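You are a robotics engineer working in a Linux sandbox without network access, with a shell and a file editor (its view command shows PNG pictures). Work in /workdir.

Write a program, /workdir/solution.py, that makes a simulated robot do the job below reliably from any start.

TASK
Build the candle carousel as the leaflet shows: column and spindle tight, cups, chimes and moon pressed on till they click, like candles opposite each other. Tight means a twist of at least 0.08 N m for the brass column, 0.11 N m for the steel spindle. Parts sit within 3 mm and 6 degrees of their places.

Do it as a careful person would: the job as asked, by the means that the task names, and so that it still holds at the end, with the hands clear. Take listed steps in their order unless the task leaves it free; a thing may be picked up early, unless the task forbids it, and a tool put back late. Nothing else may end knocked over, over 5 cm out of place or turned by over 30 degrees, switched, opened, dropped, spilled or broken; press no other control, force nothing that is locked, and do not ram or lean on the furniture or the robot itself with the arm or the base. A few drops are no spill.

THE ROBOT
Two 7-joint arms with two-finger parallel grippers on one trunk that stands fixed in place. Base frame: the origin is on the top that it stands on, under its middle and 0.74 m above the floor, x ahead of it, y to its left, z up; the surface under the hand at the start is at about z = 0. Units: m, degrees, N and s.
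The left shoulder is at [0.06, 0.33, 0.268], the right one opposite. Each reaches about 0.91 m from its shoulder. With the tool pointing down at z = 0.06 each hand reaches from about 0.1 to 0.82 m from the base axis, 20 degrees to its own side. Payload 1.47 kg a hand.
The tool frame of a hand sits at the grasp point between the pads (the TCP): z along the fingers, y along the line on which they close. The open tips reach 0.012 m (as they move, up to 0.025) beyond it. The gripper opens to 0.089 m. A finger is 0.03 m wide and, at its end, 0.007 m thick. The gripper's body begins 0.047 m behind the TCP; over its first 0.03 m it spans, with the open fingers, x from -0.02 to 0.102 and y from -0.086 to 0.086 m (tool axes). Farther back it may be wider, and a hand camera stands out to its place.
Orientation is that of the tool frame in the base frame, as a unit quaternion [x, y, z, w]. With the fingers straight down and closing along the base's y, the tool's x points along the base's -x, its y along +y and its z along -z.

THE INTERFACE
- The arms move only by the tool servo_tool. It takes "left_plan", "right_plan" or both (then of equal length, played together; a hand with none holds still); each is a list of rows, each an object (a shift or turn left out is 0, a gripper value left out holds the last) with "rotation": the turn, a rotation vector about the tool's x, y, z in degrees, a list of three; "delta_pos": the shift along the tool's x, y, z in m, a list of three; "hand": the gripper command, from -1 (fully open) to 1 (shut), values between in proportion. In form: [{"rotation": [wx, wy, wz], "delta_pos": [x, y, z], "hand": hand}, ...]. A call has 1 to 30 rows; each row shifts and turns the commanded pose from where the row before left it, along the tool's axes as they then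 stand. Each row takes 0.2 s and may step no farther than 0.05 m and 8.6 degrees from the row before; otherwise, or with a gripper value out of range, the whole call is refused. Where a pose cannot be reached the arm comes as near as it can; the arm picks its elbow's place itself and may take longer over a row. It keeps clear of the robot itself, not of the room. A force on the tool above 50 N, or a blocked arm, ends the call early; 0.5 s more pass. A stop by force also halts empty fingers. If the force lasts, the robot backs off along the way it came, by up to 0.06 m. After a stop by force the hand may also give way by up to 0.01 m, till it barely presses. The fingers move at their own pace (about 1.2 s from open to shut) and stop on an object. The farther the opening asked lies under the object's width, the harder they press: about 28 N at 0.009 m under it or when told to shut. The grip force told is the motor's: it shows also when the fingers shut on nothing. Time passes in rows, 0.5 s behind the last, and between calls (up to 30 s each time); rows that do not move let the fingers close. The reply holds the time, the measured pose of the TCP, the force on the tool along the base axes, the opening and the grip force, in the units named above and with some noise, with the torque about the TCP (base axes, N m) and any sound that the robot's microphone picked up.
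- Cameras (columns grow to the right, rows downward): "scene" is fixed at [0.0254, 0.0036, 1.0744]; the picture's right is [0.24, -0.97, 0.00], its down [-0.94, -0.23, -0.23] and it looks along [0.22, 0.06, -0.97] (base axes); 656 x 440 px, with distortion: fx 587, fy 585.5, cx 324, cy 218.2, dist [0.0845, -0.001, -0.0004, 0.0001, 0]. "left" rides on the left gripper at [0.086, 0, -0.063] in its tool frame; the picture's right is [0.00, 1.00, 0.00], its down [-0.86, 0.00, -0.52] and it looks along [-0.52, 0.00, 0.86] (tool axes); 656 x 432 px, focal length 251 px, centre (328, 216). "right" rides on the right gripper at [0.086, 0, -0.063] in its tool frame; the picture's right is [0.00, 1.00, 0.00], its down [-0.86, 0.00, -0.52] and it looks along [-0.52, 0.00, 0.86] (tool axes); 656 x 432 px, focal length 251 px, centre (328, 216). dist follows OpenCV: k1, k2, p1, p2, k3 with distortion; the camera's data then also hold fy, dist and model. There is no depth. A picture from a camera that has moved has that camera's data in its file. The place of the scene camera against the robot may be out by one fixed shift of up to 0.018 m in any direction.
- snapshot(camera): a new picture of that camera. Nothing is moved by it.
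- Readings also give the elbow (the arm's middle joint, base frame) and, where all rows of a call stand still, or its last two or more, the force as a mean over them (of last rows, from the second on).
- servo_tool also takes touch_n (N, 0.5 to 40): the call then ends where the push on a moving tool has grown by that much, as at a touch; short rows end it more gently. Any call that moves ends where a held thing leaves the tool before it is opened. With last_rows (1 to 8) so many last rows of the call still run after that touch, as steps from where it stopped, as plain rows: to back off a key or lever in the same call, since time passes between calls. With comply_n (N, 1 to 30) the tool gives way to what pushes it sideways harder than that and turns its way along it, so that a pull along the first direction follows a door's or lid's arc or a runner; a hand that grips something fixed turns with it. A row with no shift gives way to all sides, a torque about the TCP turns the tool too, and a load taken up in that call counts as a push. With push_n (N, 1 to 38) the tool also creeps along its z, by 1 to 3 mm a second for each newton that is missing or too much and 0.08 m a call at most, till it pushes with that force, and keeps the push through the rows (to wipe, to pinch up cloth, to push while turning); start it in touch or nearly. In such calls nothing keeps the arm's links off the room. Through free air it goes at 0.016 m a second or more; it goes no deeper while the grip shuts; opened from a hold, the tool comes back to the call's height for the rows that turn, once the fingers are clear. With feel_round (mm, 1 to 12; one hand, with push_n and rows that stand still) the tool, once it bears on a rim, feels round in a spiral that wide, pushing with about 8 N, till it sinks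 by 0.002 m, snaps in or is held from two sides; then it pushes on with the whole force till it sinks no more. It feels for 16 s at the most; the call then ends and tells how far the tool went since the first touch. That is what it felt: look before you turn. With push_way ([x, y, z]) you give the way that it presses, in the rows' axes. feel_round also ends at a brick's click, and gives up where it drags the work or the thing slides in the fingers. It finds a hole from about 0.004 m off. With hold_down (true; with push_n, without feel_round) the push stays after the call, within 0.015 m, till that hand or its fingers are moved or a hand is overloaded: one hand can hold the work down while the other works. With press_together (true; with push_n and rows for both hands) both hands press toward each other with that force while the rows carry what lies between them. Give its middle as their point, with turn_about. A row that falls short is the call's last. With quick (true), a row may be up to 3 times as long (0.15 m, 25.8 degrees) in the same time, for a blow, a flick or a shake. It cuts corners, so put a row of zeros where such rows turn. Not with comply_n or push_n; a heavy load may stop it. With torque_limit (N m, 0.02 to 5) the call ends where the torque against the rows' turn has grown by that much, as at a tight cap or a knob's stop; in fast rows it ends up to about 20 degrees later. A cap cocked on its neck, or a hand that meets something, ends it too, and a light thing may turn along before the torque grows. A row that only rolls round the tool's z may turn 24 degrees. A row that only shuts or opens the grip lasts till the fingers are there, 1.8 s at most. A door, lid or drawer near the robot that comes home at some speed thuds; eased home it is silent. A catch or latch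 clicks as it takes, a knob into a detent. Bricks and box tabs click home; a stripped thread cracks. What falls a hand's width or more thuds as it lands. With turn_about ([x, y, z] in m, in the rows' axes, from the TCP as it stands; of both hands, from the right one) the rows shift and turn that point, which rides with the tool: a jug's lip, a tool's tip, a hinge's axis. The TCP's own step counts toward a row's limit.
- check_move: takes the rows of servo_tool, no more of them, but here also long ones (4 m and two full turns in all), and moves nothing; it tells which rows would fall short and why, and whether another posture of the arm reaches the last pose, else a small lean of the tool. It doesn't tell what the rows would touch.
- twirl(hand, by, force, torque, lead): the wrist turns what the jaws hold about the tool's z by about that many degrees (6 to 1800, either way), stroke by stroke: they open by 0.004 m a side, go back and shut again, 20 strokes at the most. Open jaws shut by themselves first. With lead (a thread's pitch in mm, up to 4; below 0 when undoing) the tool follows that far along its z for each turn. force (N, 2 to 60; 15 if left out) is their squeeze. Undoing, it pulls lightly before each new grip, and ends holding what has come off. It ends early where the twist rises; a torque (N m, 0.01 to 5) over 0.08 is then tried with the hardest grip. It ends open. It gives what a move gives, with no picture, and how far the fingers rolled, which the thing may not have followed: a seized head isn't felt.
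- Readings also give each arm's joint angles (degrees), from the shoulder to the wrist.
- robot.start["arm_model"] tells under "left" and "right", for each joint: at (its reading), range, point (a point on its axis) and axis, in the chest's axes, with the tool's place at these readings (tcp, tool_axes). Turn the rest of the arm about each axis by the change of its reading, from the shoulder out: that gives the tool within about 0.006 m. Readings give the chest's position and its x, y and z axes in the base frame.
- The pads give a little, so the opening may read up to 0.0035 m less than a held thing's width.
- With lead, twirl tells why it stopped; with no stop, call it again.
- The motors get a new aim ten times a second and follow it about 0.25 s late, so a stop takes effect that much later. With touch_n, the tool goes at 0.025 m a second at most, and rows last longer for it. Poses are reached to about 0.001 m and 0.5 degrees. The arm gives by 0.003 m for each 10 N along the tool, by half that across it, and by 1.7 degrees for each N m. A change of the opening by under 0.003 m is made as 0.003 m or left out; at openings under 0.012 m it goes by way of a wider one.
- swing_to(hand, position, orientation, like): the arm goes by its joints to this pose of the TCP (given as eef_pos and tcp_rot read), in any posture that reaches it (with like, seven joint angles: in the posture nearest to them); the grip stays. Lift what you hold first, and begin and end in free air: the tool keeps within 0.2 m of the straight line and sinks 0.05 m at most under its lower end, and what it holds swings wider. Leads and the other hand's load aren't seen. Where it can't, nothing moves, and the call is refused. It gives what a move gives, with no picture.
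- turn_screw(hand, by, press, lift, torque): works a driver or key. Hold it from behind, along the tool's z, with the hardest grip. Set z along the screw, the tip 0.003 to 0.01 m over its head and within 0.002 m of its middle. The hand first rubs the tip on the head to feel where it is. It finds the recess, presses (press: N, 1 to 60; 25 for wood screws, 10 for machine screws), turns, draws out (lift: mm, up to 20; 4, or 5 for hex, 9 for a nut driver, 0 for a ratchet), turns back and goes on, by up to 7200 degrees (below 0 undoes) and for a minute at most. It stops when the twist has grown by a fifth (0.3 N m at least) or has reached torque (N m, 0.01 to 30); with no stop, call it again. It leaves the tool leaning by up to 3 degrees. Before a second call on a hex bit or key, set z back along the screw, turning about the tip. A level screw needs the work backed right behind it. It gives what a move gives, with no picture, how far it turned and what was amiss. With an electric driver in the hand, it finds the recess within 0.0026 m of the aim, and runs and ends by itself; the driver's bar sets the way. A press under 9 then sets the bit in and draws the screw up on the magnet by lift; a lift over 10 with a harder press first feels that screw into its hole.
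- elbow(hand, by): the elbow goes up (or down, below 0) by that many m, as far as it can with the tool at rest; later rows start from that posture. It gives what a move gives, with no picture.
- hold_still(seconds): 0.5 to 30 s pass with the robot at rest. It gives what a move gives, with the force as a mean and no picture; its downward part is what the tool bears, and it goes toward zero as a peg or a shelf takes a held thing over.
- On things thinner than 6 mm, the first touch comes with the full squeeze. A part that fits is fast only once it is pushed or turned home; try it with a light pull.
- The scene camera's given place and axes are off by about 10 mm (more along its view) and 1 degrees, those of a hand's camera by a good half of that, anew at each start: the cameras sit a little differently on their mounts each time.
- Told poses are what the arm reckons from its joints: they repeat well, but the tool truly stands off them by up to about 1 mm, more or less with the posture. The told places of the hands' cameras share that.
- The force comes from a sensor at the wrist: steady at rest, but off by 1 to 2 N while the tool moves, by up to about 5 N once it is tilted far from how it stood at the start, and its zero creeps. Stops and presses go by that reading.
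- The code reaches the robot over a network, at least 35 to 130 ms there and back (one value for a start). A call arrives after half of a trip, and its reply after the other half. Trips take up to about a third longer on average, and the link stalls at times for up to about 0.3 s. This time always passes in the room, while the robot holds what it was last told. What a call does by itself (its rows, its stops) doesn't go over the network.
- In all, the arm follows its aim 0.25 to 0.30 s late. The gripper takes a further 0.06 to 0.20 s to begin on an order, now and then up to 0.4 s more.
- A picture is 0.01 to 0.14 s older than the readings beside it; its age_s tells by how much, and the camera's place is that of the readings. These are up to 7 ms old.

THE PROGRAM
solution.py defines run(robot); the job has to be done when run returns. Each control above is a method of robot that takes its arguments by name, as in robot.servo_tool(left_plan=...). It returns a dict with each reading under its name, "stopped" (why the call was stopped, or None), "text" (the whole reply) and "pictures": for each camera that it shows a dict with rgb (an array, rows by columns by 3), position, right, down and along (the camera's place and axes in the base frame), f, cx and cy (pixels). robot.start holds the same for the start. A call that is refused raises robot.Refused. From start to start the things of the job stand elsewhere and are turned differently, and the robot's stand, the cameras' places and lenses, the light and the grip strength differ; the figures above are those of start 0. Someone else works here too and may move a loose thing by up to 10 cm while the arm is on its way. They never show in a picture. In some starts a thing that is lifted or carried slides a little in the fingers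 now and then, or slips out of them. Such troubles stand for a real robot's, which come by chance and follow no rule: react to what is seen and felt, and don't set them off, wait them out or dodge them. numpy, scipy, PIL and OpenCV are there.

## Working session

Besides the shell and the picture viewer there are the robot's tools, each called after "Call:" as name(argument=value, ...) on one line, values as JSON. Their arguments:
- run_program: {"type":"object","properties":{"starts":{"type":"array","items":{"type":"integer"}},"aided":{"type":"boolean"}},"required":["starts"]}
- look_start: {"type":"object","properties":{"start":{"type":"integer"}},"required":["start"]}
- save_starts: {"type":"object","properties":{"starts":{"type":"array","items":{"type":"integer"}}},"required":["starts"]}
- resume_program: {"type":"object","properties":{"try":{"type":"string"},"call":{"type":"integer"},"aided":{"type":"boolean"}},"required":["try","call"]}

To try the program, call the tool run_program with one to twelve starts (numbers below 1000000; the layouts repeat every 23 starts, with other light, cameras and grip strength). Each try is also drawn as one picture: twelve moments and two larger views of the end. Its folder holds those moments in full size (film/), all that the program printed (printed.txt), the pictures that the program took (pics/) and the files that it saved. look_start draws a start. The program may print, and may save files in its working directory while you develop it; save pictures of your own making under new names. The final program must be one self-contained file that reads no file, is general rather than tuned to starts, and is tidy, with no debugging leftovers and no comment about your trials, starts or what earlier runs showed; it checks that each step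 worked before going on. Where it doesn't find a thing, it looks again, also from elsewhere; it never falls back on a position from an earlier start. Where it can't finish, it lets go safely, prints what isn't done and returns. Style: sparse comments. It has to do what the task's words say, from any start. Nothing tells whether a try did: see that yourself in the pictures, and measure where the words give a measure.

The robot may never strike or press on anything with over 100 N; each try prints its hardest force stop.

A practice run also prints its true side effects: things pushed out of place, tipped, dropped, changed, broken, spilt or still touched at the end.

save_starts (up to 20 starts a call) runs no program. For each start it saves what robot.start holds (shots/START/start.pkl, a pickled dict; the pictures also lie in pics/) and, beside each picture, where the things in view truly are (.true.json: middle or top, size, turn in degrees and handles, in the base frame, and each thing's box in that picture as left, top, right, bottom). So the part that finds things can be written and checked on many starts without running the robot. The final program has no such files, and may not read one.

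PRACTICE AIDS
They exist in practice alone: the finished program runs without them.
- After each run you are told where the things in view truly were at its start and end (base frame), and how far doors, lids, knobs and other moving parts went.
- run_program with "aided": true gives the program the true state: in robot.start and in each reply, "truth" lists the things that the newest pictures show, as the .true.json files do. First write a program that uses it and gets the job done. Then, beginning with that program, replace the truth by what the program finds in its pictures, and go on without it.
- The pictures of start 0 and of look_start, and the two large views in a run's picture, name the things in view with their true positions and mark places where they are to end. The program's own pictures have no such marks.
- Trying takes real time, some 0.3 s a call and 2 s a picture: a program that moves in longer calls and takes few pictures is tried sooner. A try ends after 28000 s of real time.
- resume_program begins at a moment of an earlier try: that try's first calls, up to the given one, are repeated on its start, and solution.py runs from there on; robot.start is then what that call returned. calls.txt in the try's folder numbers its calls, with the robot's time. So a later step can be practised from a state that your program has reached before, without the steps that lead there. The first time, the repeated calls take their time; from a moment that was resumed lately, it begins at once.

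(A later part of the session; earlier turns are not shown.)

```bash
cd /workdir; cat dev/src/a_geo.py dev/src/c_parts.py dev/src/e_fit.py
```

```text
"""Builds the candle carousel with two arms, guided by the hand cameras."""
import collections
import copy
import functools
import itertools

import cv2
import numpy as np
from scipy.linalg import block_diag
from scipy.spatial import ConvexHull, cKDTree
from scipy.spatial.transform import Rotation

MM = 0.001
HANDS = ("left", "right")
OTHER = {"left": "right", "right": "left"}
EX, EY, EZ = np.eye(3)


# ---------------------------------------------------------------- geometry

def unit(v):
    v = np.asarray(v, float)
    return v / np.maximum(np.linalg.norm(v, axis=-1, keepdims=True), 1e-12)


def norm(v):
    return np.linalg.norm(v, axis=-1)


def frame(rot=None, pos=(0, 0, 0)):
    T = np.eye(4)
    if rot is not None:
        T[:3, :3] = rot
    T[:3, 3] = pos
    return T


def shift(x=0.0, y=0.0, z=0.0):
    return frame(None, (x, y, z))


def turn(axis, degrees):
    return frame(Rotation.from_rotvec(unit(axis) * np.radians(degrees)).as_matrix())


def twist(v):
    return frame(Rotation.from_rotvec(v[3:6]).as_matrix(), v[:3])


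def untwist(T):
    return np.r_[T[:3, 3], Rotation.from_matrix(T[:3, :3]).as_rotvec()]


def inv(T):
    return frame(T[:3, :3].T, -T[:3, :3].T @ T[:3, 3])


def apply(T, points):
    return np.asarray(points, float) @ T[:3, :3].T + T[:3, 3]


def moved(T, by):
    return shift(*by) @ T


def angle(a, b):
    return np.degrees(np.arccos(np.clip(np.sum(unit(a) * unit(b), -1), -1, 1)))


def apart(A, B):
    """Distance and angle between two poses."""
    v = untwist(inv(A) @ B)
    return norm(v[:3]), np.degrees(norm(v[3:]))


def yaw_of(T):
    return np.degrees(np.arctan2(T[1, 0] - T[0, 1], T[0, 0] + T[1, 1]))


def tilt_of(T):
    return angle(T[:3, 2], EZ)


def upright(pos, yaw=0.0):
    return moved(turn(EZ, yaw), pos)


def aligning(a, b):
    """The smallest rotation that takes direction a to b."""
    axis = np.cross(a, b)
    if norm(axis) < 1e-9:
        axis = np.cross(a, [0.6, 0.48, 0.64])
    return turn(axis, angle(a, b))


def between(A, B, s):
    rot = Rotation.from_matrix(A[:3, :3].T @ B[:3, :3]).as_rotvec()
    return frame(A[:3, :3] @ Rotation.from_rotvec(rot * s).as_matrix(), A[:3, 3] + s * (B[:3, 3] - A[:3, 3]))


def steps(A, B, length, degrees):
    distance, turned = apart(A, B)
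    n = int(max(1, np.ceil(distance / length - 1e-6), np.ceil(turned / degrees - 1e-6)))
    return [between(A, B, (i + 1) / n) for i in range(n)]


def alike(A, B):
    distance, turned = apart(A, B)
    return distance < 0.007 and turned < 9


def wrapped(degrees):
    return (degrees + 180) % 360 - 180


def cross_matrix(w):
    return np.array([[0, -w[2], w[1]], [w[2], 0, -w[0]], [-w[1], w[0], 0]])


DOWN = frame(np.diag([-1.0, 1.0, -1.0]))


def pointing(yaw, lean=0.0, roll=0.0):
    """Tool pointing down with its camera behind it as seen along yaw, leaning forward and sideways."""
    return turn(EZ, yaw) @ turn(EY, -lean) @ turn(EX, roll) @ DOWN


# ---------------------------------------------------------------- the parts and the gripper (sizes in mm)

def base_plan():
    pins = [rod(2.6, 13, 22.6, x=58 * np.cos(a), y=58 * np.sin(a), n=12) for a in np.radians([45, 135, 225, 315])]
    rings = [(circle(r, 14, n=64), EZ, tone) for r, tone in ((72.3, 1), (70, -1), (19.8, 1), (17.5, -1))]
    return [lathe((77.8, 2.5), (77.8, 9.6), (72.5, 14), n=96), rod(2.9, 13, 24.6, n=12), *pins], rings, 0, 2


def bar_plan():
    pins = [rod(2.4, 6, 17.7, x=x, n=10) for x in (-41, 41)]
    holes = [(circle(4, 13.5, n=16), EZ, 0), (circle(4, 0, n=16), -EZ, 0)]
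    return [block((-48.3, 48.3), (-5.6, 5.6), (0, 6.7)), rod(8.8, 0, 13.5), *pins], holes


def hub_plan():
    turns = [turn(EZ, 72 * k) for k in range(5)]
    sockets = [apply(T, block((12.9, 24.7), (-5.9, 5.9), (5, 19.2))) for T in turns]
    mouths = [(apply(T, square(3.15, 19.2, 18.8)), EZ, -1) for T in turns]
    return [rod(25.9, 3.6, 6.6, n=48), rod(9.1, 0, 21.7), rod(2.5, 20, 33.3, n=12), *sockets], mouths


def vane_plan():
    outline = ((12.5, 5.2), (54.3, 15.5), (60.6, 14.8), (65.9, 10.3), (71, 3.2))
    blade = [(x, side * half, z) for x, half in outline for side in (-1, 1) for z in (-0.6, 0.6)]
    return [block((-2.7, 2.7), (-2.9, 2.9), (-13.8, 1)), block((-2.7, 13.1), (-2.9, 2.9), (0, 13)),
            apply(shift(0, 0, 6.75) @ turn(EX, 28), blade)], ()


def moon_plan():
    outer, inner = np.radians(np.linspace(52, 310, 13)), np.radians(np.linspace(76.5, 285.5, 13))
    outer = np.c_[2.2 + 13.8 * np.cos(outer), 30.9 + 13.8 * np.sin(outer)]
    inner = np.c_[8.1 + 11.1 * np.cos(inner), 31 + 11.1 * np.sin(inner)]
    crescent = [[(x, y, z) for x, z in (*outer[k:k + 2], *inner[k:k + 2]) for y in (-1.73, 1.73)] for k in range(12)]
    return [rod(6.83, 0, 15.6), *crescent], [bore()]


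def bore(r=3.0):
    return circle(r, 0, n=12), -EZ, -1


def plan_of(name):
    """The convex pieces, the marks, the tone and the sample spacing."""
    return {
        "base": base_plan, "bar": bar_plan, "hub": hub_plan, "vane": vane_plan, "moon": moon_plan,
        "column": lambda: ([rod(8.85, 0, 74.5), rod(3.85, 74, 87.5, n=16), lathe((2.7, 86), (2.7, 97.5), (1.7, 98.5), n=16)],
                           [bore()]),
        "spindle": lambda: ([lathe((7.85, 0), (7.95, 39), (2.9, 51)), lathe((1.9, 50), (1.9, 69.8), (0.9, 71.7), n=12)],
                            [bore()]),
        "chime": lambda: ([lathe((16.75, 0), (16.75, 1), (15.85, 5), (12.8, 10.5), (6.8, 15.4), n=32), rod(5.9, 14, 27.7)],
                          [bore(), (circle(6, 0), -EZ, 1)]),
        "cup": lambda: ([rod(8.45, 0, 12), rod(16, 11.4, 13, n=32), rod(9.8, 12, 27.5)],
                        [bore(), (circle(7.2, 27.5, n=24), EZ, 0)]),
        "candle": lambda: ([lathe((6.4, 0), (6.4, 93.7), (2.3, 99.3))], (), 0, 1.6),
        "board": lambda: ([block((-145, 145), (-120, 120), (17.5, 18))], (), 1, 5),
        "leaflet": lambda: ([np.vstack([block((x, x + 1), (-210.5, 210.5), (z,)) for x, z in ((0, 0.5), (146, 258))])],
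                            (), 1, 7),
        "finger": lambda: ([np.vstack([block((-15.1, 15.1), (0.15, 7), (-37, -1.3)), block((-13.9, 13.9), (0.15, 7), (-0.1,))]),
                            block((-7.4, 7.4), (6, 13.7), (-37, -10.5))], (), -1),
    }[name]()


@functools.cache
def shape_of(kind, above=-99):
    """The shape of a thing, or what shows of it above a level when it stands in a hole."""
    pieces, *rest = plan_of(kind.split()[-1])
    return Shape([np.maximum(piece, (-999, -999, above)) for piece in pieces], *rest)


# Each kind of part: what it may look like, how many there are, and its level at the top of a board's hole.
KINDS = {"hub": ("brass", 1, None), "cup": ("brass", 4, None), "column": ("brass", 1, 10), "moon": ("brass", 1, None),
         "chime": ("copper", 2, None), "purple candle": ("purple", 2, 14), "bar": ("black", 1, None),
         "vane": ("pale", 5, -1.5), "white candle": ("pale", 2, 14), "spindle": ("dull pale", 1, 10)}


def knuckle_angle(opening):
    return np.arccos((opening / 2 - 0.009) / 0.055) - np.arctan2(42.04, 35.46)


def tip_of(opening):
    """How far the finger tips reach beyond the TCP."""
    a = knuckle_angle(opening)
    return 0.012 + 0.03546 * np.sin(a) + 0.04204 * (np.cos(a) - 1)


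@functools.cache
def gripper_shape(millimetres, camera=True):
    """Two pads, two backings, then the links, the body, the camera and the wrist."""
    h, tip = millimetres / 2, tip_of(millimetres * MM) / MM
    knee = apply(turn(EX, np.degrees(knuckle_angle(millimetres * MM))), (0, 45, 18))[1:] + (35, -91)

    def link(half, r, *joints):
        return np.vstack([circle(r, x, y, z, n=8)[:, [2, 0, 1]] for y, z in joints for x in (-half, half)])

    finger = [block((-15.2, 15.2), (h, h + 7), (tip - 40, tip)), block((-7.5, 7.5), (h + 6, h + 14), (tip - 42, tip - 10)),
              link(15, 8, (20, -76), (h + 11, tip - 46)), link(9, 9, (h + 11, tip - 46), (h + 26, tip - 61)),
              link(9, 9, (35, -91), knee, (h + 26, tip - 61))]
    body = [np.vstack([block((-22, 28), (-44, 44), (-47,)), block((-24, 30), (-53, 53), (-70,)),
                       lathe((38, -100), (38, -150), n=12), block((-24, 24), (-53, 53), (-120,))]),
            block((-58, -30), (-18, 18), (-128, -83)), block((76, 108), (-16, 16), (-104, -68)),
            np.vstack([block((30,), (-14, 14), (-132, -112)), block((95,), (-14, 14), (-108, -88))]),
            rod(40, -280, -150, n=8)]
    return Solid([p * (1, side, 1) for p in finger for side in (1, -1)] + body[:5 if camera else 2])


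# ---------------------------------------------------------------- pictures and edge fitting

def adjoint(T):
    R = T[:3, :3]
    return np.block([[R, cross_matrix(T[:3, 3]) @ R], [np.zeros((3, 3)), R]])


def spread(mm, degrees):
    return np.r_[np.broadcast_to(mm, 3) * MM, np.radians(np.broadcast_to(degrees, 3))]


def doubt(mm, degrees, pivot=np.eye(4)):
    """How firmly a pose is known, from its spread along and about the axes of a pivot that is fixed to it."""
    scaled = adjoint(inv(pivot)) / spread(mm, degrees)[:, None]
    return scaled.T @ scaled


class Pose:
    def __init__(self, T=np.eye(4)):
        self.T = T


class Body(Pose):
    def __init__(self, shape, T=np.eye(4)):
        super().__init__(T)
        self.shape = shape

    def middle(self):
        return apply(self.T, self.shape.middle)

    def skin(self, most=9999):
        return apply(self.T, self.shape.skin[::1 + len(self.shape.skin) // most])


def hidden(eye, points, others):
    """Which of the points the others hide from the eye."""
    rays, reach, hid = unit(points - eye), norm(points - eye), np.zeros(len(points), bool)
    for other in others:
        to_middle = other.middle() - eye
        near = ~hid & (norm(to_middle - (rays @ to_middle)[:, None] * rays) < other.shape.radius)
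        near &= reach > norm(to_middle) - other.shape.radius
        if near.any():
            back = inv(other.T)
            hid[near] = other.shape.crossing(apply(back, eye), apply(back, points[near])) < 0.995
    return hid


class View:
    """One picture; mount corrects the told place of the camera on its hand, error that of the hand."""

    def __init__(self, picture, mount):
        self.rgb = cv2.GaussianBlur(picture["rgb"].astype(np.float32), (0, 0), 0.6)
        axes = np.c_[picture["right"], picture["down"], picture["along"]]
        self.told = frame(Rotation.from_matrix(axes).as_matrix(), picture["position"])
        self.f, self.centre = picture["f"], np.array([picture["cx"], picture["cy"]]) - 0.5
        self.size = np.array(self.rgb.shape[1::-1])
        self.mount, self.error = mount, Pose()
        self.gripper, self.fingers, self.screens, self.masks = None, [], [], {}

    def camera(self, riding=False):
        return self.told @ self.mount.T if riding else self.told @ self.mount.T @ self.error.T

    def eye(self):
        return self.camera()[:3, 3]

    def pixels(self, local):
        return local[..., :2] / np.maximum(local[..., 2:], 1e-3) * self.f + self.centre

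    def project(self, points):
        return self.pixels(apply(inv(self.camera()), points))

    def within(self, uv, margin=3):
        return ((uv > margin) & (uv < self.size - 1 - margin)).all(-1)

    def ground(self, uv, z):
        """Where the pixels' rays meet the level z."""
        C = self.camera()
        rays = np.c_[(np.atleast_2d(uv) - self.centre) / self.f, np.ones(np.size(uv) // 2)] @ C[:3, :3].T
        return C[:3, 3] + rays * (z - C[2, 3]) / np.minimum(rays[:, 2:], -1e-3)

    def sample(self, uv, image=None):
        uv = uv.astype(np.float32)
        return cv2.remap(self.rgb if image is None else image, uv[..., 0], uv[..., 1], cv2.INTER_LINEAR,
                         borderMode=cv2.BORDER_REPLICATE)

    def streaks(self):
        """Sharp edges, however faint, as a blurred field of their doubled directions; soft shadows are left out."""
        light = np.log(self.rgb + 25)
        light -= cv2.GaussianBlur(light, (0, 0), 3)
        x, y = (cv2.Sobel(light, -1, *order) / 8 for order in ((1, 0), (0, 1)))
        field = cv2.GaussianBlur(np.dstack([(x * x - y * y).mean(2), (2 * x * y).mean(2), (x * x + y * y).mean(2)]), (0, 0), 1)
        return cv2.GaussianBlur(field[..., :2] / (field[..., 2:] + 0.008 ** 2), (0, 0), 1.5)

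    def covered(self, others):
        """Pixels in which the robot or the others hide the table."""
        key = tuple(others)
        if key not in self.masks:
            uv = np.stack(np.meshgrid(*(np.arange(4, n, 8) for n in self.size)), -1)
            hid = hidden(self.eye(), self.ground(uv.reshape(-1, 2), 0.002), [self.gripper, *self.screens, *others])
            self.masks[key] = cv2.dilate(hid.reshape(uv.shape[:2]).astype(np.uint8), np.ones((3, 3), np.uint8))
        return cv2.resize(self.masks[key] * np.uint8(255), tuple(self.size)) > 200

    def contour(self, body, others=(), most=260):
        T = inv(self.camera()) @ body.T
        if T[2, 3] + body.shape.radius < 0.02:
            return np.zeros(0, int), np.zeros(0)
        index, trust = body.shape.contour(inv(T)[:3, 3], most)
        local = apply(T, body.shape.at[index])
        seen = self.within(self.pixels(local)) & (local[:, 2] > 0.02)
        index, trust = index[seen], trust[seen]
        others = [o for o in (*self.fingers, *self.screens, *others) if o is not body]
        seen = ~hidden(self.eye(), apply(body.T, body.shape.at[index]), others)
        return index[seen], trust[seen]

    def lines(self, body, index):
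        """The samples in the camera's frame, their pixels and the outward normals there."""
        T = inv(self.camera(body in self.fingers)) @ body.T
        local = apply(T, body.shape.at[index])
        uv = self.pixels(local)
        run = unit(self.pixels(local + 1e-4 * body.shape.tangent[index] @ T[:3, :3].T) - uv)
        out = self.pixels(local + 1e-4 * body.shape.out[index] @ T[:3, :3].T) - uv
        normal = run[:, ::-1] * (1, -1)
        return local, uv, normal * np.where((normal * out).sum(1, keepdims=True) < 0, -1, 1)

    def profile(self, uv, normal, reach, tone):
        """The offsets and contrasts of the edges across each sample, in steps of half a pixel."""
        steps = np.arange(-np.ceil(reach) - 1.5, np.ceil(reach) + 1.6, 0.5)
        line = uv[:, None] + steps[:, None] * normal[:, None]
        side = normal[:, None, ::-1] * (1, -1)
        colour = (self.sample(line) + self.sample(line + side) + self.sample(line - side)) / 3
        change = colour[:, 2:] - colour[:, :-2]
        slope, level = norm(change), colour[:, 1:-1] + 25
        relative = change / level
        contrast = np.sqrt(relative.mean(2) ** 2 + 9 * relative.var(2))
        contrast[change.sum(2) * tone[:, None] > 0] = 0
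        before, here, after = slope[:, :-2], slope[:, 1:-1], slope[:, 2:]
        offset = steps[2:-2] + 0.25 * np.clip((before - after) / np.minimum(before - 2 * here + after, -1e-6), -1, 1)
        return offset, contrast[:, 1:-1] * ((here >= before) & (here > after))

    def edges(self, uv, normal, reach, tone):
        """Offset and strength of the likeliest edge across each sample."""
        offset, contrast = self.profile(uv, normal, reach, tone)
        merit = strength_of(contrast) * (1 + 0.15 * np.log(contrast + 1e-3)) * np.exp(-0.7 * (offset / reach) ** 2)
        best = np.arange(len(uv)), merit.argmax(1)
        return offset[best], strength_of(contrast[best])

    def register(self, bodies, others, most=0.004):
        """The shift of the camera that lays the bodies' outlines best on edges, and how well they lie then (0 to 1)."""
        scale = self.f / norm(bodies[0].middle() - self.eye())
        shifts = np.stack(np.meshgrid(*[np.linspace(-most, most, 21)] * 2), -1).reshape(-1, 2)
        shifts = shifts[norm(shifts) <= most]
        total, count = np.zeros(len(shifts)), 20
        for body in bodies:
            index, trust = self.contour(body, [*others, *bodies], 260 if body is bodies[0] else 80)
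            if len(index) > 5:
                _, uv, normal = self.lines(body, index)
                offset, contrast = self.profile(uv, normal, most * scale + 1, body.shape.tones(index, trust))
                lying = cv2.GaussianBlur(strength_of(contrast), (7, 1), 1.3) * 3.2
                steps = np.rint((lying.shape[1] - 1) / 2 - 2 * scale * shifts @ normal.T).astype(int)
                total, count = total + lying[np.arange(len(uv)), steps] @ trust, count + trust.sum()
        total *= (1 - 0.15 * (norm(shifts) / most) ** 2) / count
        return shift(*shifts[total.argmax()]), total.max()


def strength_of(contrast):
    return contrast ** 2 / (contrast ** 2 + 0.05 ** 2)


def fit(sights, doubts, others=(), reaches=(6, 4, 3, 2, 1.5, 1.5), most=260):
    """Moves the poses that are in doubt until the bodies' edges lie on those in the views; sights are (view, body)."""
    free, first = list(doubts), [pose.T for pose in doubts]
    bodies = list(dict.fromkeys([*others, *(b for v, b in sights if b not in v.fingers)]))
    for reach in reaches:
        matches = []
        for view, body in sights:
            index, trust = view.contour(body, bodies, most)
            if len(index) > 5:
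                _, uv, normal = view.lines(body, index)
                offset, strength = view.edges(uv, normal, reach, body.shape.tones(index, trust))
                weight = strength * trust * min(1, 60 / len(index))
                matches.append((view, body, index, uv + offset[:, None] * normal, normal, weight, trust > 0.5))
        for _ in range(2):
            H = block_diag(*doubts.values())
            g = H @ np.concatenate([untwist(inv(pose.T) @ T) for pose, T in zip(free, first)])
            for view, body, index, found, normal, weight, outer in matches:
                riding = body in view.fingers
                T = inv(view.camera(riding)) @ body.T
                local = apply(T, body.shape.at[index])
                miss = ((found - view.pixels(local)) * normal).sum(1)
                a = view.f / local[:, 2:] * np.c_[normal, -(normal * local[:, :2]).sum(1) / local[:, 2]]
                J, links = np.c_[a, np.cross(local, a)], np.zeros((6, len(g)))
                for pose, link in ((body, adjoint(T)), (view.mount, -np.eye(6)), (view.error, -np.eye(6) * (not riding))):
                    if pose in free:
                        links[:, 6 * free.index(pose):6 * free.index(pose) + 6] = link
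                w = weight / (0.35 * reach) ** 2 / (1 + (miss / (0.45 * reach)) ** 2)
                # An outline may look a little wider or narrower than it is, which tells nothing of its distance.
                swell, blur = w * outer, 0.35 + 0.15 * MM * view.f / local[:, 2].mean()
                weighted = links.T @ (J.T * w - np.outer(swell @ J, swell) / (swell.sum() + blur ** -2))
                H += weighted @ J @ links
                g += weighted @ miss
            for pose, step in zip(free, np.linalg.solve(H, g).reshape(-1, 6)):
                pose.T = pose.T @ twist(step)


def agreement(view, body, others=(), tolerance=0.8):
    """How much of the body's outline lies on edges in the view (0 to 1), and how long it is in samples."""
    index, trust = view.contour(body, others)
    index, trust = index[trust > 0.5], trust[trust > 0.5]
    if len(index) < 6:
        return 0.0, 0
    _, uv, normal = view.lines(body, index)
    offset, strength = view.edges(uv, normal, 2 * tolerance, body.shape.tones(index, trust))
    rare = np.exp(8 * (normal @ normal.T - 1)).sum(1) ** -0.7
    return float(np.average(strength * np.exp(-0.5 * (offset / tolerance) ** 2), weights=rare)), len(index)


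def rating(views, body, others=(), tolerance=0.8):
    """How well the body's outline lies on edges in the views (0 to 1), and how many full views that rests on."""
    found = np.array([agreement(view, body, others, tolerance) for view in views]).reshape(-1, 2)
    reach = np.array([norm(view.eye() - body.middle()) for view in views])
    weight = np.minimum(1, found[:, 1] / 50) * np.minimum(1, 0.3 / reach) ** 2
    return found[:, 0] @ weight / (weight.sum() + 1e-9), weight.sum()
```

```bash
cd /workdir; cat dev/src/f_space.py dev/src/g_hand.py
```

```text
# ---------------------------------------------------------------- keeping clear

GRIPPER_MARGIN = np.array([0.6, 0.6, 1, 1, 2, 2, 2, 2, 2, 2, 5, 5, 6, 6, 6]) * MM
TOOL_BALLS = np.array([(0, 0, -0.11, 0.056), (0, 0.055, -0.06, 0.035), (0, -0.055, -0.06, 0.035), (0, 0, -0.01, 0.05),
                       (0.092, 0, -0.088, 0.026)])
FAR, ROOMY = 0.05, 0.014

Way = collections.namedtuple("Way", "cost poses postures")


class Space:
    """What one hand has to keep clear of, with the other arm as it is or in a posture to come.

    The methods give the room to spare, up to FAR.
    """

    def __init__(self, hand, skip=(), extra=(), other_q=None, other_opening=None):
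        cell, other = hand.cell, hand.other
        self.hand, self.arm = hand, hand.arm
        other_q = other.q if other_q is None else other_q
        gripper = Body(gripper_shape(round((other_opening or other.opening) / MM)), other.arm.pose(other_q)[0])
        fixtures = [*cell.fixtures, *extra]
        self.points = np.vstack([b.skin() for b in (*cell.parts, *fixtures, gripper) if b not in skip and b is not hand.held])
        self.tree = cKDTree(self.points[np.unique(np.floor(self.points / 0.008) @ (1, 1e3, 1e6), return_index=True)[1]])
        self.balls = np.vstack([other.arm.balls(other_q)[0], self.arm.shoulder - np.outer(np.arange(7) * 0.04, EZ)])
        self.radii, self.unreachable = np.r_[BALL_RADIUS, [0.05] * 7], []
        self.planes = np.vstack([b.shape.planes @ inv(b.T) for b in fixtures])
        starts = np.cumsum([0] + [len(b.shape.planes) for b in fixtures])
        self.first = np.concatenate([b.shape.first + start for b, start in zip(fixtures, starts)])

    def over_fixtures(self, points):
        return outside(self.planes, self.first, points).min(-1)

    def around(self, shape, T, margin):
        back = inv(T)
        local = apply(back, self.points)
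        local = local[((local > shape.corners.min(0) - FAR / 2) & (local < shape.corners.max(0) + FAR / 2)).all(1)]
        corner_margin = np.repeat(np.broadcast_to(margin, len(shape.pieces)), [len(p) for p in shape.pieces])
        return min((shape.depth(local) - margin).min(initial=FAR / 2),
                   (shape.depth(apply(back, self.balls)).min(1) - self.radii).min() - 0.012,
                   (self.over_fixtures(apply(T, shape.corners)) - corner_margin).min())

    def tool(self, T, opening, load=None):
        """load is a body in the tool's frame."""
        spare = self.around(gripper_shape(round(opening / MM)), T, GRIPPER_MARGIN)
        return spare if load is None or spare < 0 else min(spare, self.around(load.shape, T @ load.T, 0.5 * MM))

    def sweep(self, poses, opening, load=None, enough=0.0):
        spare = self.tool(poses[0], opening, load)
        for A, B in zip(poses, poses[1:]):
            for T in steps(A, B, 0.008, 5):
                if spare < enough:
                    return spare
                spare = min(spare, self.tool(T, opening, load))
        return spare

    def links(self, q):
        balls = self.arm.balls(q)
        moving, radius = balls[:, BALL_LINK > 1], BALL_RADIUS[BALL_LINK > 1]
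        gaps = [np.minimum(self.tree.query(moving, distance_upper_bound=0.12)[0], self.over_fixtures(moving)) - radius - 0.01,
                (norm(moving[:, :, None] - self.balls[:-7]) - BALL_RADIUS).min(2) - radius - 0.015]
        T = self.arm.pose(q)
        tool = TOOL_BALLS[:, :3] @ T[:, :3, :3].transpose(0, 2, 1) + T[:, None, :3, 3]
        for far_end, radii, last_link in ((tool, TOOL_BALLS[:, 3], 4), (balls[:, 26:], BALL_RADIUS[26:], 2)):
            near_end = BALL_LINK <= last_link
            gaps.append((norm(far_end[:, :, None] - balls[:, None, near_end]) - BALL_RADIUS[near_end]).min(2) - radii)
        return np.hstack(gaps).min(1).clip(max=FAR)

    def at_least(self, poses, opening, load):
        """A quick lower bound on the tool's room in many poses."""
        pieces = gripper_shape(round(opening / MM)).pieces + ([load.skin()] if load else [])
        centres = np.array([(piece.min(0) + piece.max(0)) / 2 for piece in pieces])
        radii = np.array([norm(piece - centre).max() for piece, centre in zip(pieces, centres)])
        balls = centres @ poses[:, :3, :3].transpose(0, 2, 1) + poses[:, None, :3, 3]
        gaps = np.minimum(self.tree.query(balls, distance_upper_bound=0.14)[0], self.over_fixtures(balls))
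        gaps = np.minimum(gaps, (norm(balls[:, :, None] - self.balls) - self.radii).min(2))
        return (gaps - radii).min(1) - 0.012

    def swing(self, a, b, opening, load):
        """Whether the joints can go straight from a to b; near either end it may be as tight as that end is."""
        coarse = self.arm.pose(np.linspace(a, b, 9))
        length = norm(np.diff(coarse[:, :3, 3], axis=0)).sum() + 0.002 * np.abs(b - a).max()
        path = np.linspace(a, b, int(length / 0.014) + 2)
        links, poses = self.links(path), self.arm.pose(path)
        if (links < np.minimum(0.004, min(links[0], links[-1]) - 0.002)).any():
            return False
        gone, bound = np.linspace(0, length, len(path)), self.at_least(poses, opening, load)
        ends = [ROOMY if bound[i] > ROOMY else self.tool(poses[i], opening, load) for i in (0, -1)]
        needed = np.minimum(ROOMY, np.minimum(ends[0] + 0.1 * gone, ends[1] + 0.1 * gone[::-1]) - 0.002)
        return all(self.tool(poses[i], opening, load) >= needed[i] for i in np.argsort(bound) if bound[i] < needed[i])

    def route(self, goals, opening, load, effort):
        """Postures that lead to one of the goals: trees grow from both ends until they meet."""
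        rng, arm = self.hand.cell.rng, self.arm

        def free(a, b):
            return self.swing(a, b, opening, load)

        def sprout(q, first):
            T = arm.pose(q)[0]
            by = (0.07 * EZ, -0.08 * T[:3, 2], 0.16 * EZ)[first] if first < 3 else rng.normal((0, 0, 0.03), 0.06)
            new, reached = arm.solve(moved(T, by), q[None])
            if not reached[0] or first > 2 and rng.random() < 0.5:
                home = (0, -40, 0, 125, 0, 80, q[6]) - q
                new = q[None] + rng.random() * (0.6 * home + rng.normal(size=7) * (35, 20, 25, 25, 40, 30, 70))
            T = arm.pose(new)[0]
            tame = first < 3 or arm.room(new[0]) > 12 and T[2, 3] < 0.58 and T[2, 2] < 0.3 and abs(new[0, 2]) < 100
            if tame and arm.room(new[0]) > 5 and self.links(new)[0] > 0.006 and self.tool(T, opening, load) > ROOMY:
                return new[0] if free(q, new[0]) else None
            return None

        def shortened(route):
            ahead = next(i for i in range(len(route) - 1, 0, -1) if i == 1 or free(route[0], route[i]))
            return [route[ahead]] + (shortened(route[ahead:]) if ahead < len(route) - 1 else [])

        for goal in goals:
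            if free(self.hand.q, goal):
                return [goal]
        trees = [[self.hand.q]], [[goal] for goal in goals]
        for earlier in self.hand.trail[:-6:-1]:
            if not free(trees[0][-1][-1], earlier):
                break
            trees[0].append([*trees[0][-1], earlier])
            for goal in goals:
                if free(earlier, goal):
                    return shortened([*trees[0][-1], goal])
        for number in range(effort):
            mine, theirs = trees[number % 2], trees[1 - number % 2]
            branch = mine[0 if number < 6 else rng.integers(len(mine))]
            if (new := sprout(branch[-1], number // 2)) is not None:
                mine.append([*branch, new])
                for other in sorted(theirs, key=lambda other: norm(other[-1] - new))[:3]:
                    if free(new, other[-1]):
                        route = [*branch, new, *other[::-1]]
                        return shortened(route[::-1] if number % 2 else route)
        return None

    def way(self, poses, opening, load=None, above=0.0, margin=0.003):
        """How the tool can come down on the first pose from a safe height and follow the others, if it can."""
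        if any(np.abs(T - poses[0])[:3].max(0) @ (1, 1, 1, 10) < 0.4 for T in self.unreachable):
            return None
        bottom = apply(poses[0], gripper_shape(round(opening / MM)).corners)[:, 2].min()
        if load:
            bottom = min(bottom, apply(poses[0] @ load.T, load.shape.corners)[:, 2].min())
        high = moved(poses[0], max(0, max(above, self.hand.cell.level()) + 0.008 - bottom) * EZ)
        if self.sweep([poses[0], high], opening, load, margin) < margin:
            return None
        postures, cost = self.tracks(self.arm.postures(high, self.hand.q), [high, *poses])
        if not len(postures):
            self.unreachable.append(poses[0])
            return None
        return Way(cost.min(), [high, *poses], postures[np.argsort(cost)])

    def tracks(self, postures, poses):
        """Those of the postures from which the arm can follow the poses, and their costs."""
        paths = self.arm.follow(postures, poses)
        paths = paths[~np.isnan(paths).any((1, 2))]
        for shunned in self.hand.shunned:
            paths = paths[np.abs(paths - shunned)[..., :6].max(2).min(1) > 12]
        spare = self.links(paths.reshape(-1, 7)).reshape(paths.shape[:2]).min(1)
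        cost = self.arm.awkwardness(paths.reshape(-1, 7)).reshape(paths.shape[:2]).max(1)
        cost += np.abs(paths[:, 0] - self.hand.q).max(1) / 200 + np.maximum(0, 0.03 - spare) / 0.02
        return paths[spare > 0.004, 0], cost[spare > 0.004]


# ---------------------------------------------------------------- the hands

CAMERA_TURN = Rotation.from_euler("zy", [90, -31.15], degrees=True).as_matrix()
CAMERA_PLACE = {"left": (0.0862, 0, -0.0639), "right": (0.0862, 0, -0.0617)}
WIDE = 0.0887


class Trouble(Exception):
    """A step that didn't work."""


class Hand:
    """T is the tool as the joints tell it, aim as it is commanded; sag leads from T to where it truly hangs."""

    def __init__(self, cell, name, model):
        self.cell, self.name, self.side = cell, name, 1 if name == "left" else -1
        self.arm = Arm(model, shift(*cell.robot.start["chest position"]))
        self.camera, self.mount = frame(CAMERA_TURN, CAMERA_PLACE[name]), Pose()
        self.held = self.grip = self.grasp = self.aim = None
        self.trail, self.shunned = [], []
        self.sag, self.zero, self.ceiling, self.backing = np.eye(4), np.zeros(3), 0.0, 0.0

    @property
    def other(self):
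        return self.cell.hands[OTHER[self.name]]

    @property
    def tool(self):
        return self.T @ self.sag

    def read(self, reply):
        def reading(what):
            return np.array(reply[f"{self.name}_{what}"])

        self.q, self.opening = reading("joint angles"), float(reading("opening"))
        self.T = frame(Rotation.from_quat(reading("tcp_rot")).as_matrix(), reading("eef_pos"))
        self.moment = reading("moment")
        self.force = np.array(reply.get(f"{self.name}_mean force", reading("contact_force")))
        if self.aim is None or apart(self.aim, self.T)[0] > 0.005 + 0.0004 * norm(self.force):
            self.aim = self.T
        if self.held:
            self.held.T = self.tool @ self.grip

    def gripper(self):
        return Body(gripper_shape(round(self.opening / MM)), self.tool)

    def load(self):
        return self.held and Body(self.held.shape, self.grip)

    def row_to(self, T):
        """One row, as finely as the arm takes it."""
        step = untwist(inv(self.aim) @ T)
        by, about = step[:3].round(4), np.degrees(step[3:]).round(1)
        self.aim = self.aim @ twist(np.r_[by, np.radians(about)])
        return {"delta_pos": by.tolist(), "rotation": about.tolist()}

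    def servo(self, poses, rest=0, **options):
        """Commands the poses one after the other; tells whether a limit among the options ended that."""
        poses = poses + [None] * rest
        for i in range(0, len(poses), 30):
            start = self.aim
            rows = [{} if T is None else self.row_to(T) for T in poses[i:i + 30]]
            end = self.aim
            reply = self.cell.call("servo_tool", **{f"{self.name}_plan": rows}, **options)
            stopped = reply["stopped"]
            if "out of reach" in reply["text"] and not stopped and apart(end, self.T)[0] > 0.003:
                self.aim = self.T
                self.shunned.append(self.q)
                raise Trouble(f"the {self.name} hand fell short of its aim")
            if stopped and "row's line" in stopped:
                run, gone = end[:3, 3] - start[:3, 3], self.T[:3, 3] - start[:3, 3]
                self.aim = between(start, end, gone @ run / (run @ run + 1e-12))
            elif stopped:
                self.aim = self.T
            if stopped and "asked" not in stopped:
                raise Trouble(f"the {self.name} hand was stopped: {stopped}")
            if stopped:
                return True
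        return False

    def line(self, target, step=0.04, **options):
        return self.servo(steps(self.aim, target @ inv(self.sag), step, 8), **options)

    def move(self, by, **options):
        return self.line(moved(self.aim @ self.sag, by), **options)

    def roll(self, degrees, lead=0.0, **options):
        turns = np.linspace(0, degrees, int(abs(degrees) / 23.8) + 2)[1:]
        return self.servo([self.aim @ turn(EZ, a) @ shift(0, 0, lead * a / 360) for a in turns], **options)

    def free_roll(self, way):
        """How far the tool can roll in one of the two ways."""
        rising = way * self.arm.axes[6] @ self.arm.tool[:3, 2] > 0
        room = (self.arm.high[6] - self.q[6] if rising else self.q[6] - self.arm.low[6]) - 25
        space = Space(self, skip=[p for p in self.cell.parts if norm(p.T[:2, 3] - self.T[:2, 3]) < 0.01])
        blocked = [a - 15 for a in np.arange(15, room + 15, 15) if space.tool(self.T @ turn(EZ, way * a), self.opening) < 0]
        return way * max(0, min([room, *blocked]))

    def jaws(self, opening):
        if abs(opening - self.opening) > 0.002 or not opening:
            command = float(np.clip(1 - 2 * opening / WIDE, -1, 1))
            self.cell.call("servo_tool", **{f"{self.name}_plan": [{"hand": command}]})

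    def close_on(self, part, grasp):
        self.zero = self.force
        self.jaws(0)
        if not -0.003 < self.opening - grasp.width < 0.002:
            width = self.opening
            self.cell.misses.append(Part(part.kind, part.T, part.shape))
            self.jaws(max(grasp.wide, width + 0.008))
            raise Trouble(f"the fingers closed to {width / MM:.0f} mm, not on the {part.kind}")
        grip = inv(self.tool) @ part.T
        self.grip = shift(y=-apply(grip, grasp.centre)[1]) @ grip
        self.held, self.grasp, part.shape = part, grasp, shape_of(part.kind)

    def let_go(self):
        self.held = None
        self.jaws(self.grasp.loose)

    def lift(self, height, pivot=None):
        """Lifts the part gently. One that stands in a hole is first set upright about the pivot, and rocked if it binds."""
        start, tilts = self.tool, [np.eye(4)] * 2
        if pivot is not None:
            rocks = [turn(EX, 0)] + [turn(axis, a) for axis in (EX, EY) for a in (2, -2)]
            tilts = [shift(*pivot) @ rock @ aligning(self.held.T[:3, 2], EZ) @ shift(*-pivot) for rock in rocks]
        for tilt in tilts:
            if max(apart(tilt @ start, self.tool) / np.array([MM, 0.8])) > 1:
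                self.line(tilt @ start, step=0.003, rest=2)
            if not self.move(height * EZ, step=0.002, rest=2, touch_n=4.5) and self.force[2] > self.zero[2] - 3.5:
                return
        self.line(start, rest=2)
        kind = self.held.kind
        self.let_go()
        raise Trouble(f"the {kind} is caught")

    def shove(self, goal, most):
        """Presses down in small steps, giving way sideways, until it clicks, is past the goal or has that force."""
        for _ in range(24):
            force, miss = self.force - self.zero, goal[:3, 3] - self.tool[:3, 3]
            if self.cell.clicked or force[2] > most or miss[2] > (0.005 if most > 20 else -0.0004):
                break
            aside = 0.14 * MM * force + 0.5 * (miss - miss.clip(-0.5 * MM, 0.5 * MM))
            self.move((*aside[:2], -0.0018 if most > 20 else -0.0012), rest=2)
        self.line(moved(self.tool, 0.0003 * EZ), step=0.005, rest=2)

    def swing(self, q):
        self.aim, self.sag = self.arm.pose(q)[0], np.eye(4)
        try:
            reply = self.cell.call("swing_to", hand=self.name, position=self.aim[:3, 3].tolist(), like=q.tolist(),
                                   orientation=Rotation.from_matrix(self.aim[:3, :3]).as_quat().tolist())
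        except self.cell.robot.Refused:
            self.aim = self.T
            return False
        if reply["stopped"]:
            self.aim = self.T
            raise Trouble(f"the {self.name} hand was stopped: {reply['stopped']}")
        return True

    def glide(self, goal):
        """Joint-wise straight to the goal, in as many swings as keep the tool near its chords."""
        path = self.arm.pose(np.linspace(self.q, goal, 13))[:, :3, 3]
        bulge = norm(np.cross(path - path[0], unit(path[-1] - path[0] + 1e-6))).max()
        sag = min(path[0, 2], path[-1, 2]) - path[:, 2].min()
        if bulge < 0.16 and sag < 0.035 and self.swing(goal):
            return np.abs(goal - self.q).max() < 20
        middle = (self.q + goal) / 2
        return np.abs(goal - self.q).max() > 12 and self.glide(middle) and self.glide(goal)

    def withdraw(self):
        """Backs out of where the fingers are and rises to the height from which the hand came down."""
        backing, self.backing = self.backing, 0.0
        if backing:
            self.move(-backing * self.T[:3, 2], step=0.015)
        if self.ceiling > self.T[2, 3] + 0.003:
            self.move((self.ceiling - self.T[2, 3]) * EZ, step=0.025 if self.held else 0.035)
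        self.ceiling = 0.0

    def travel(self, way, effort=300):
        """Goes to the top of the way, above all loose things; tells whether it got there."""
        self.withdraw()
        space = Space(self, extra=[slab((-300, 900), (-900, 900), (0, self.cell.level() / MM - 12))])
        for goals in (way.postures[:3], way.postures[3:6], way.postures[:3]):
            route = len(goals) and space.route(goals, self.opening, self.load(), effort)
            if route:
                self.trail = [self.q, *route]
                arrived = all(self.glide(q) for q in route)
                distance, turned = apart(way.poses[0], self.T)
                if arrived or distance < 0.004 and turned < 2 and len(space.tracks(self.q[None], way.poses)[0]):
                    self.ceiling = way.poses[0][2, 3]
                    return True
        return False

    def follow(self, way):
        if not (way and self.travel(way)):
            raise Trouble(f"the {self.name} hand found no free way")

    def park(self, busy=None):
        """Goes aside; farther if the other hand is to be busy at a point on this side."""
        self.withdraw()
        spots = [(0.3, 0.32, 0.3), (0.2, 0.68, 0.3), (0.52, 0.36, 0.42), (0.2, 0.36, 0.6)]
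        if busy is not None and busy[1] * self.side > 0.1:
            spots = [spots[2], spots[3]] if busy[0] < 0.3 else [spots[1], spots[3]]
        places = [moved(pointing(-yaw * self.side, 60 * (z > 0.5)), (x, y * self.side, z))
                  for x, y, z in spots for yaw in (30, -30, 90)]
        if any(apart(T, self.T)[0] < 0.01 for T in places):
            return
        space = Space(self)
        ways = filter(None, (space.way([T], self.opening, self.load()) for T in places))
        if not any(self.travel(way) for way in itertools.islice(ways, 4)):
            raise Trouble(f"the {self.name} hand found no way aside")

    def facing(self, point, distance, attitude):
        """The tool's pose in which the camera sees the point clear of the fingers."""
        camera = attitude @ self.camera
        return moved(attitude, point - distance * camera[:3, :3] @ unit((0, -0.24, 1)) - camera[:3, 3])

    def snap(self):
        view = View(self.cell.call("snapshot", camera=self.name)["pictures"][self.name], self.mount)
        self.sag = inv(self.T) @ view.told @ inv(self.camera)
        place = shift(0, self.opening / 2, tip_of(self.opening))
        view.fingers = [Body(shape_of("finger"), self.tool @ turn(EZ, a) @ place) for a in (0, 180)]
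        view.gripper = Body(gripper_shape(round(self.opening / MM), camera=False), self.tool)
        view.screens = [self.other.gripper()]
        view.screens += [Body(Balls(h.arm.balls(h.q)[0], BALL_RADIUS)) for h in (self, self.other)]
        if self.held:
            self.held.T = self.tool @ self.grip
        return view

    def calibrate(self, view):
        """Finds where the camera sits on the hand from the dark outline of the fingers."""
        lines = []
        for finger in view.fingers:
            index, trust = view.contour(finger, most=140)
            lines.append(view.lines(finger, index[(trust == 1) & (finger.shape.at[index, 2] > -0.025)]))
        local, _, normal = map(np.vstack, zip(*lines))
        guesses = np.array(list(itertools.product(np.arange(-0.022, 0.023, 0.002), repeat=3)))
        uv, light = view.pixels(local - guesses[:, None]), np.log(view.rgb.mean(2) + 8)
        contrast = np.clip(view.sample(uv + 4 * normal, light) - view.sample(uv - 4 * normal, light), 0, 0.7)
        self.mount.T = self.mount.T @ shift(*guesses[contrast.mean(1).argmax()])
        fit([(view, finger) for finger in view.fingers], {self.mount: doubt(6, 0.7)}, reaches=(6, 4, 3, 2, 1.5))
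```

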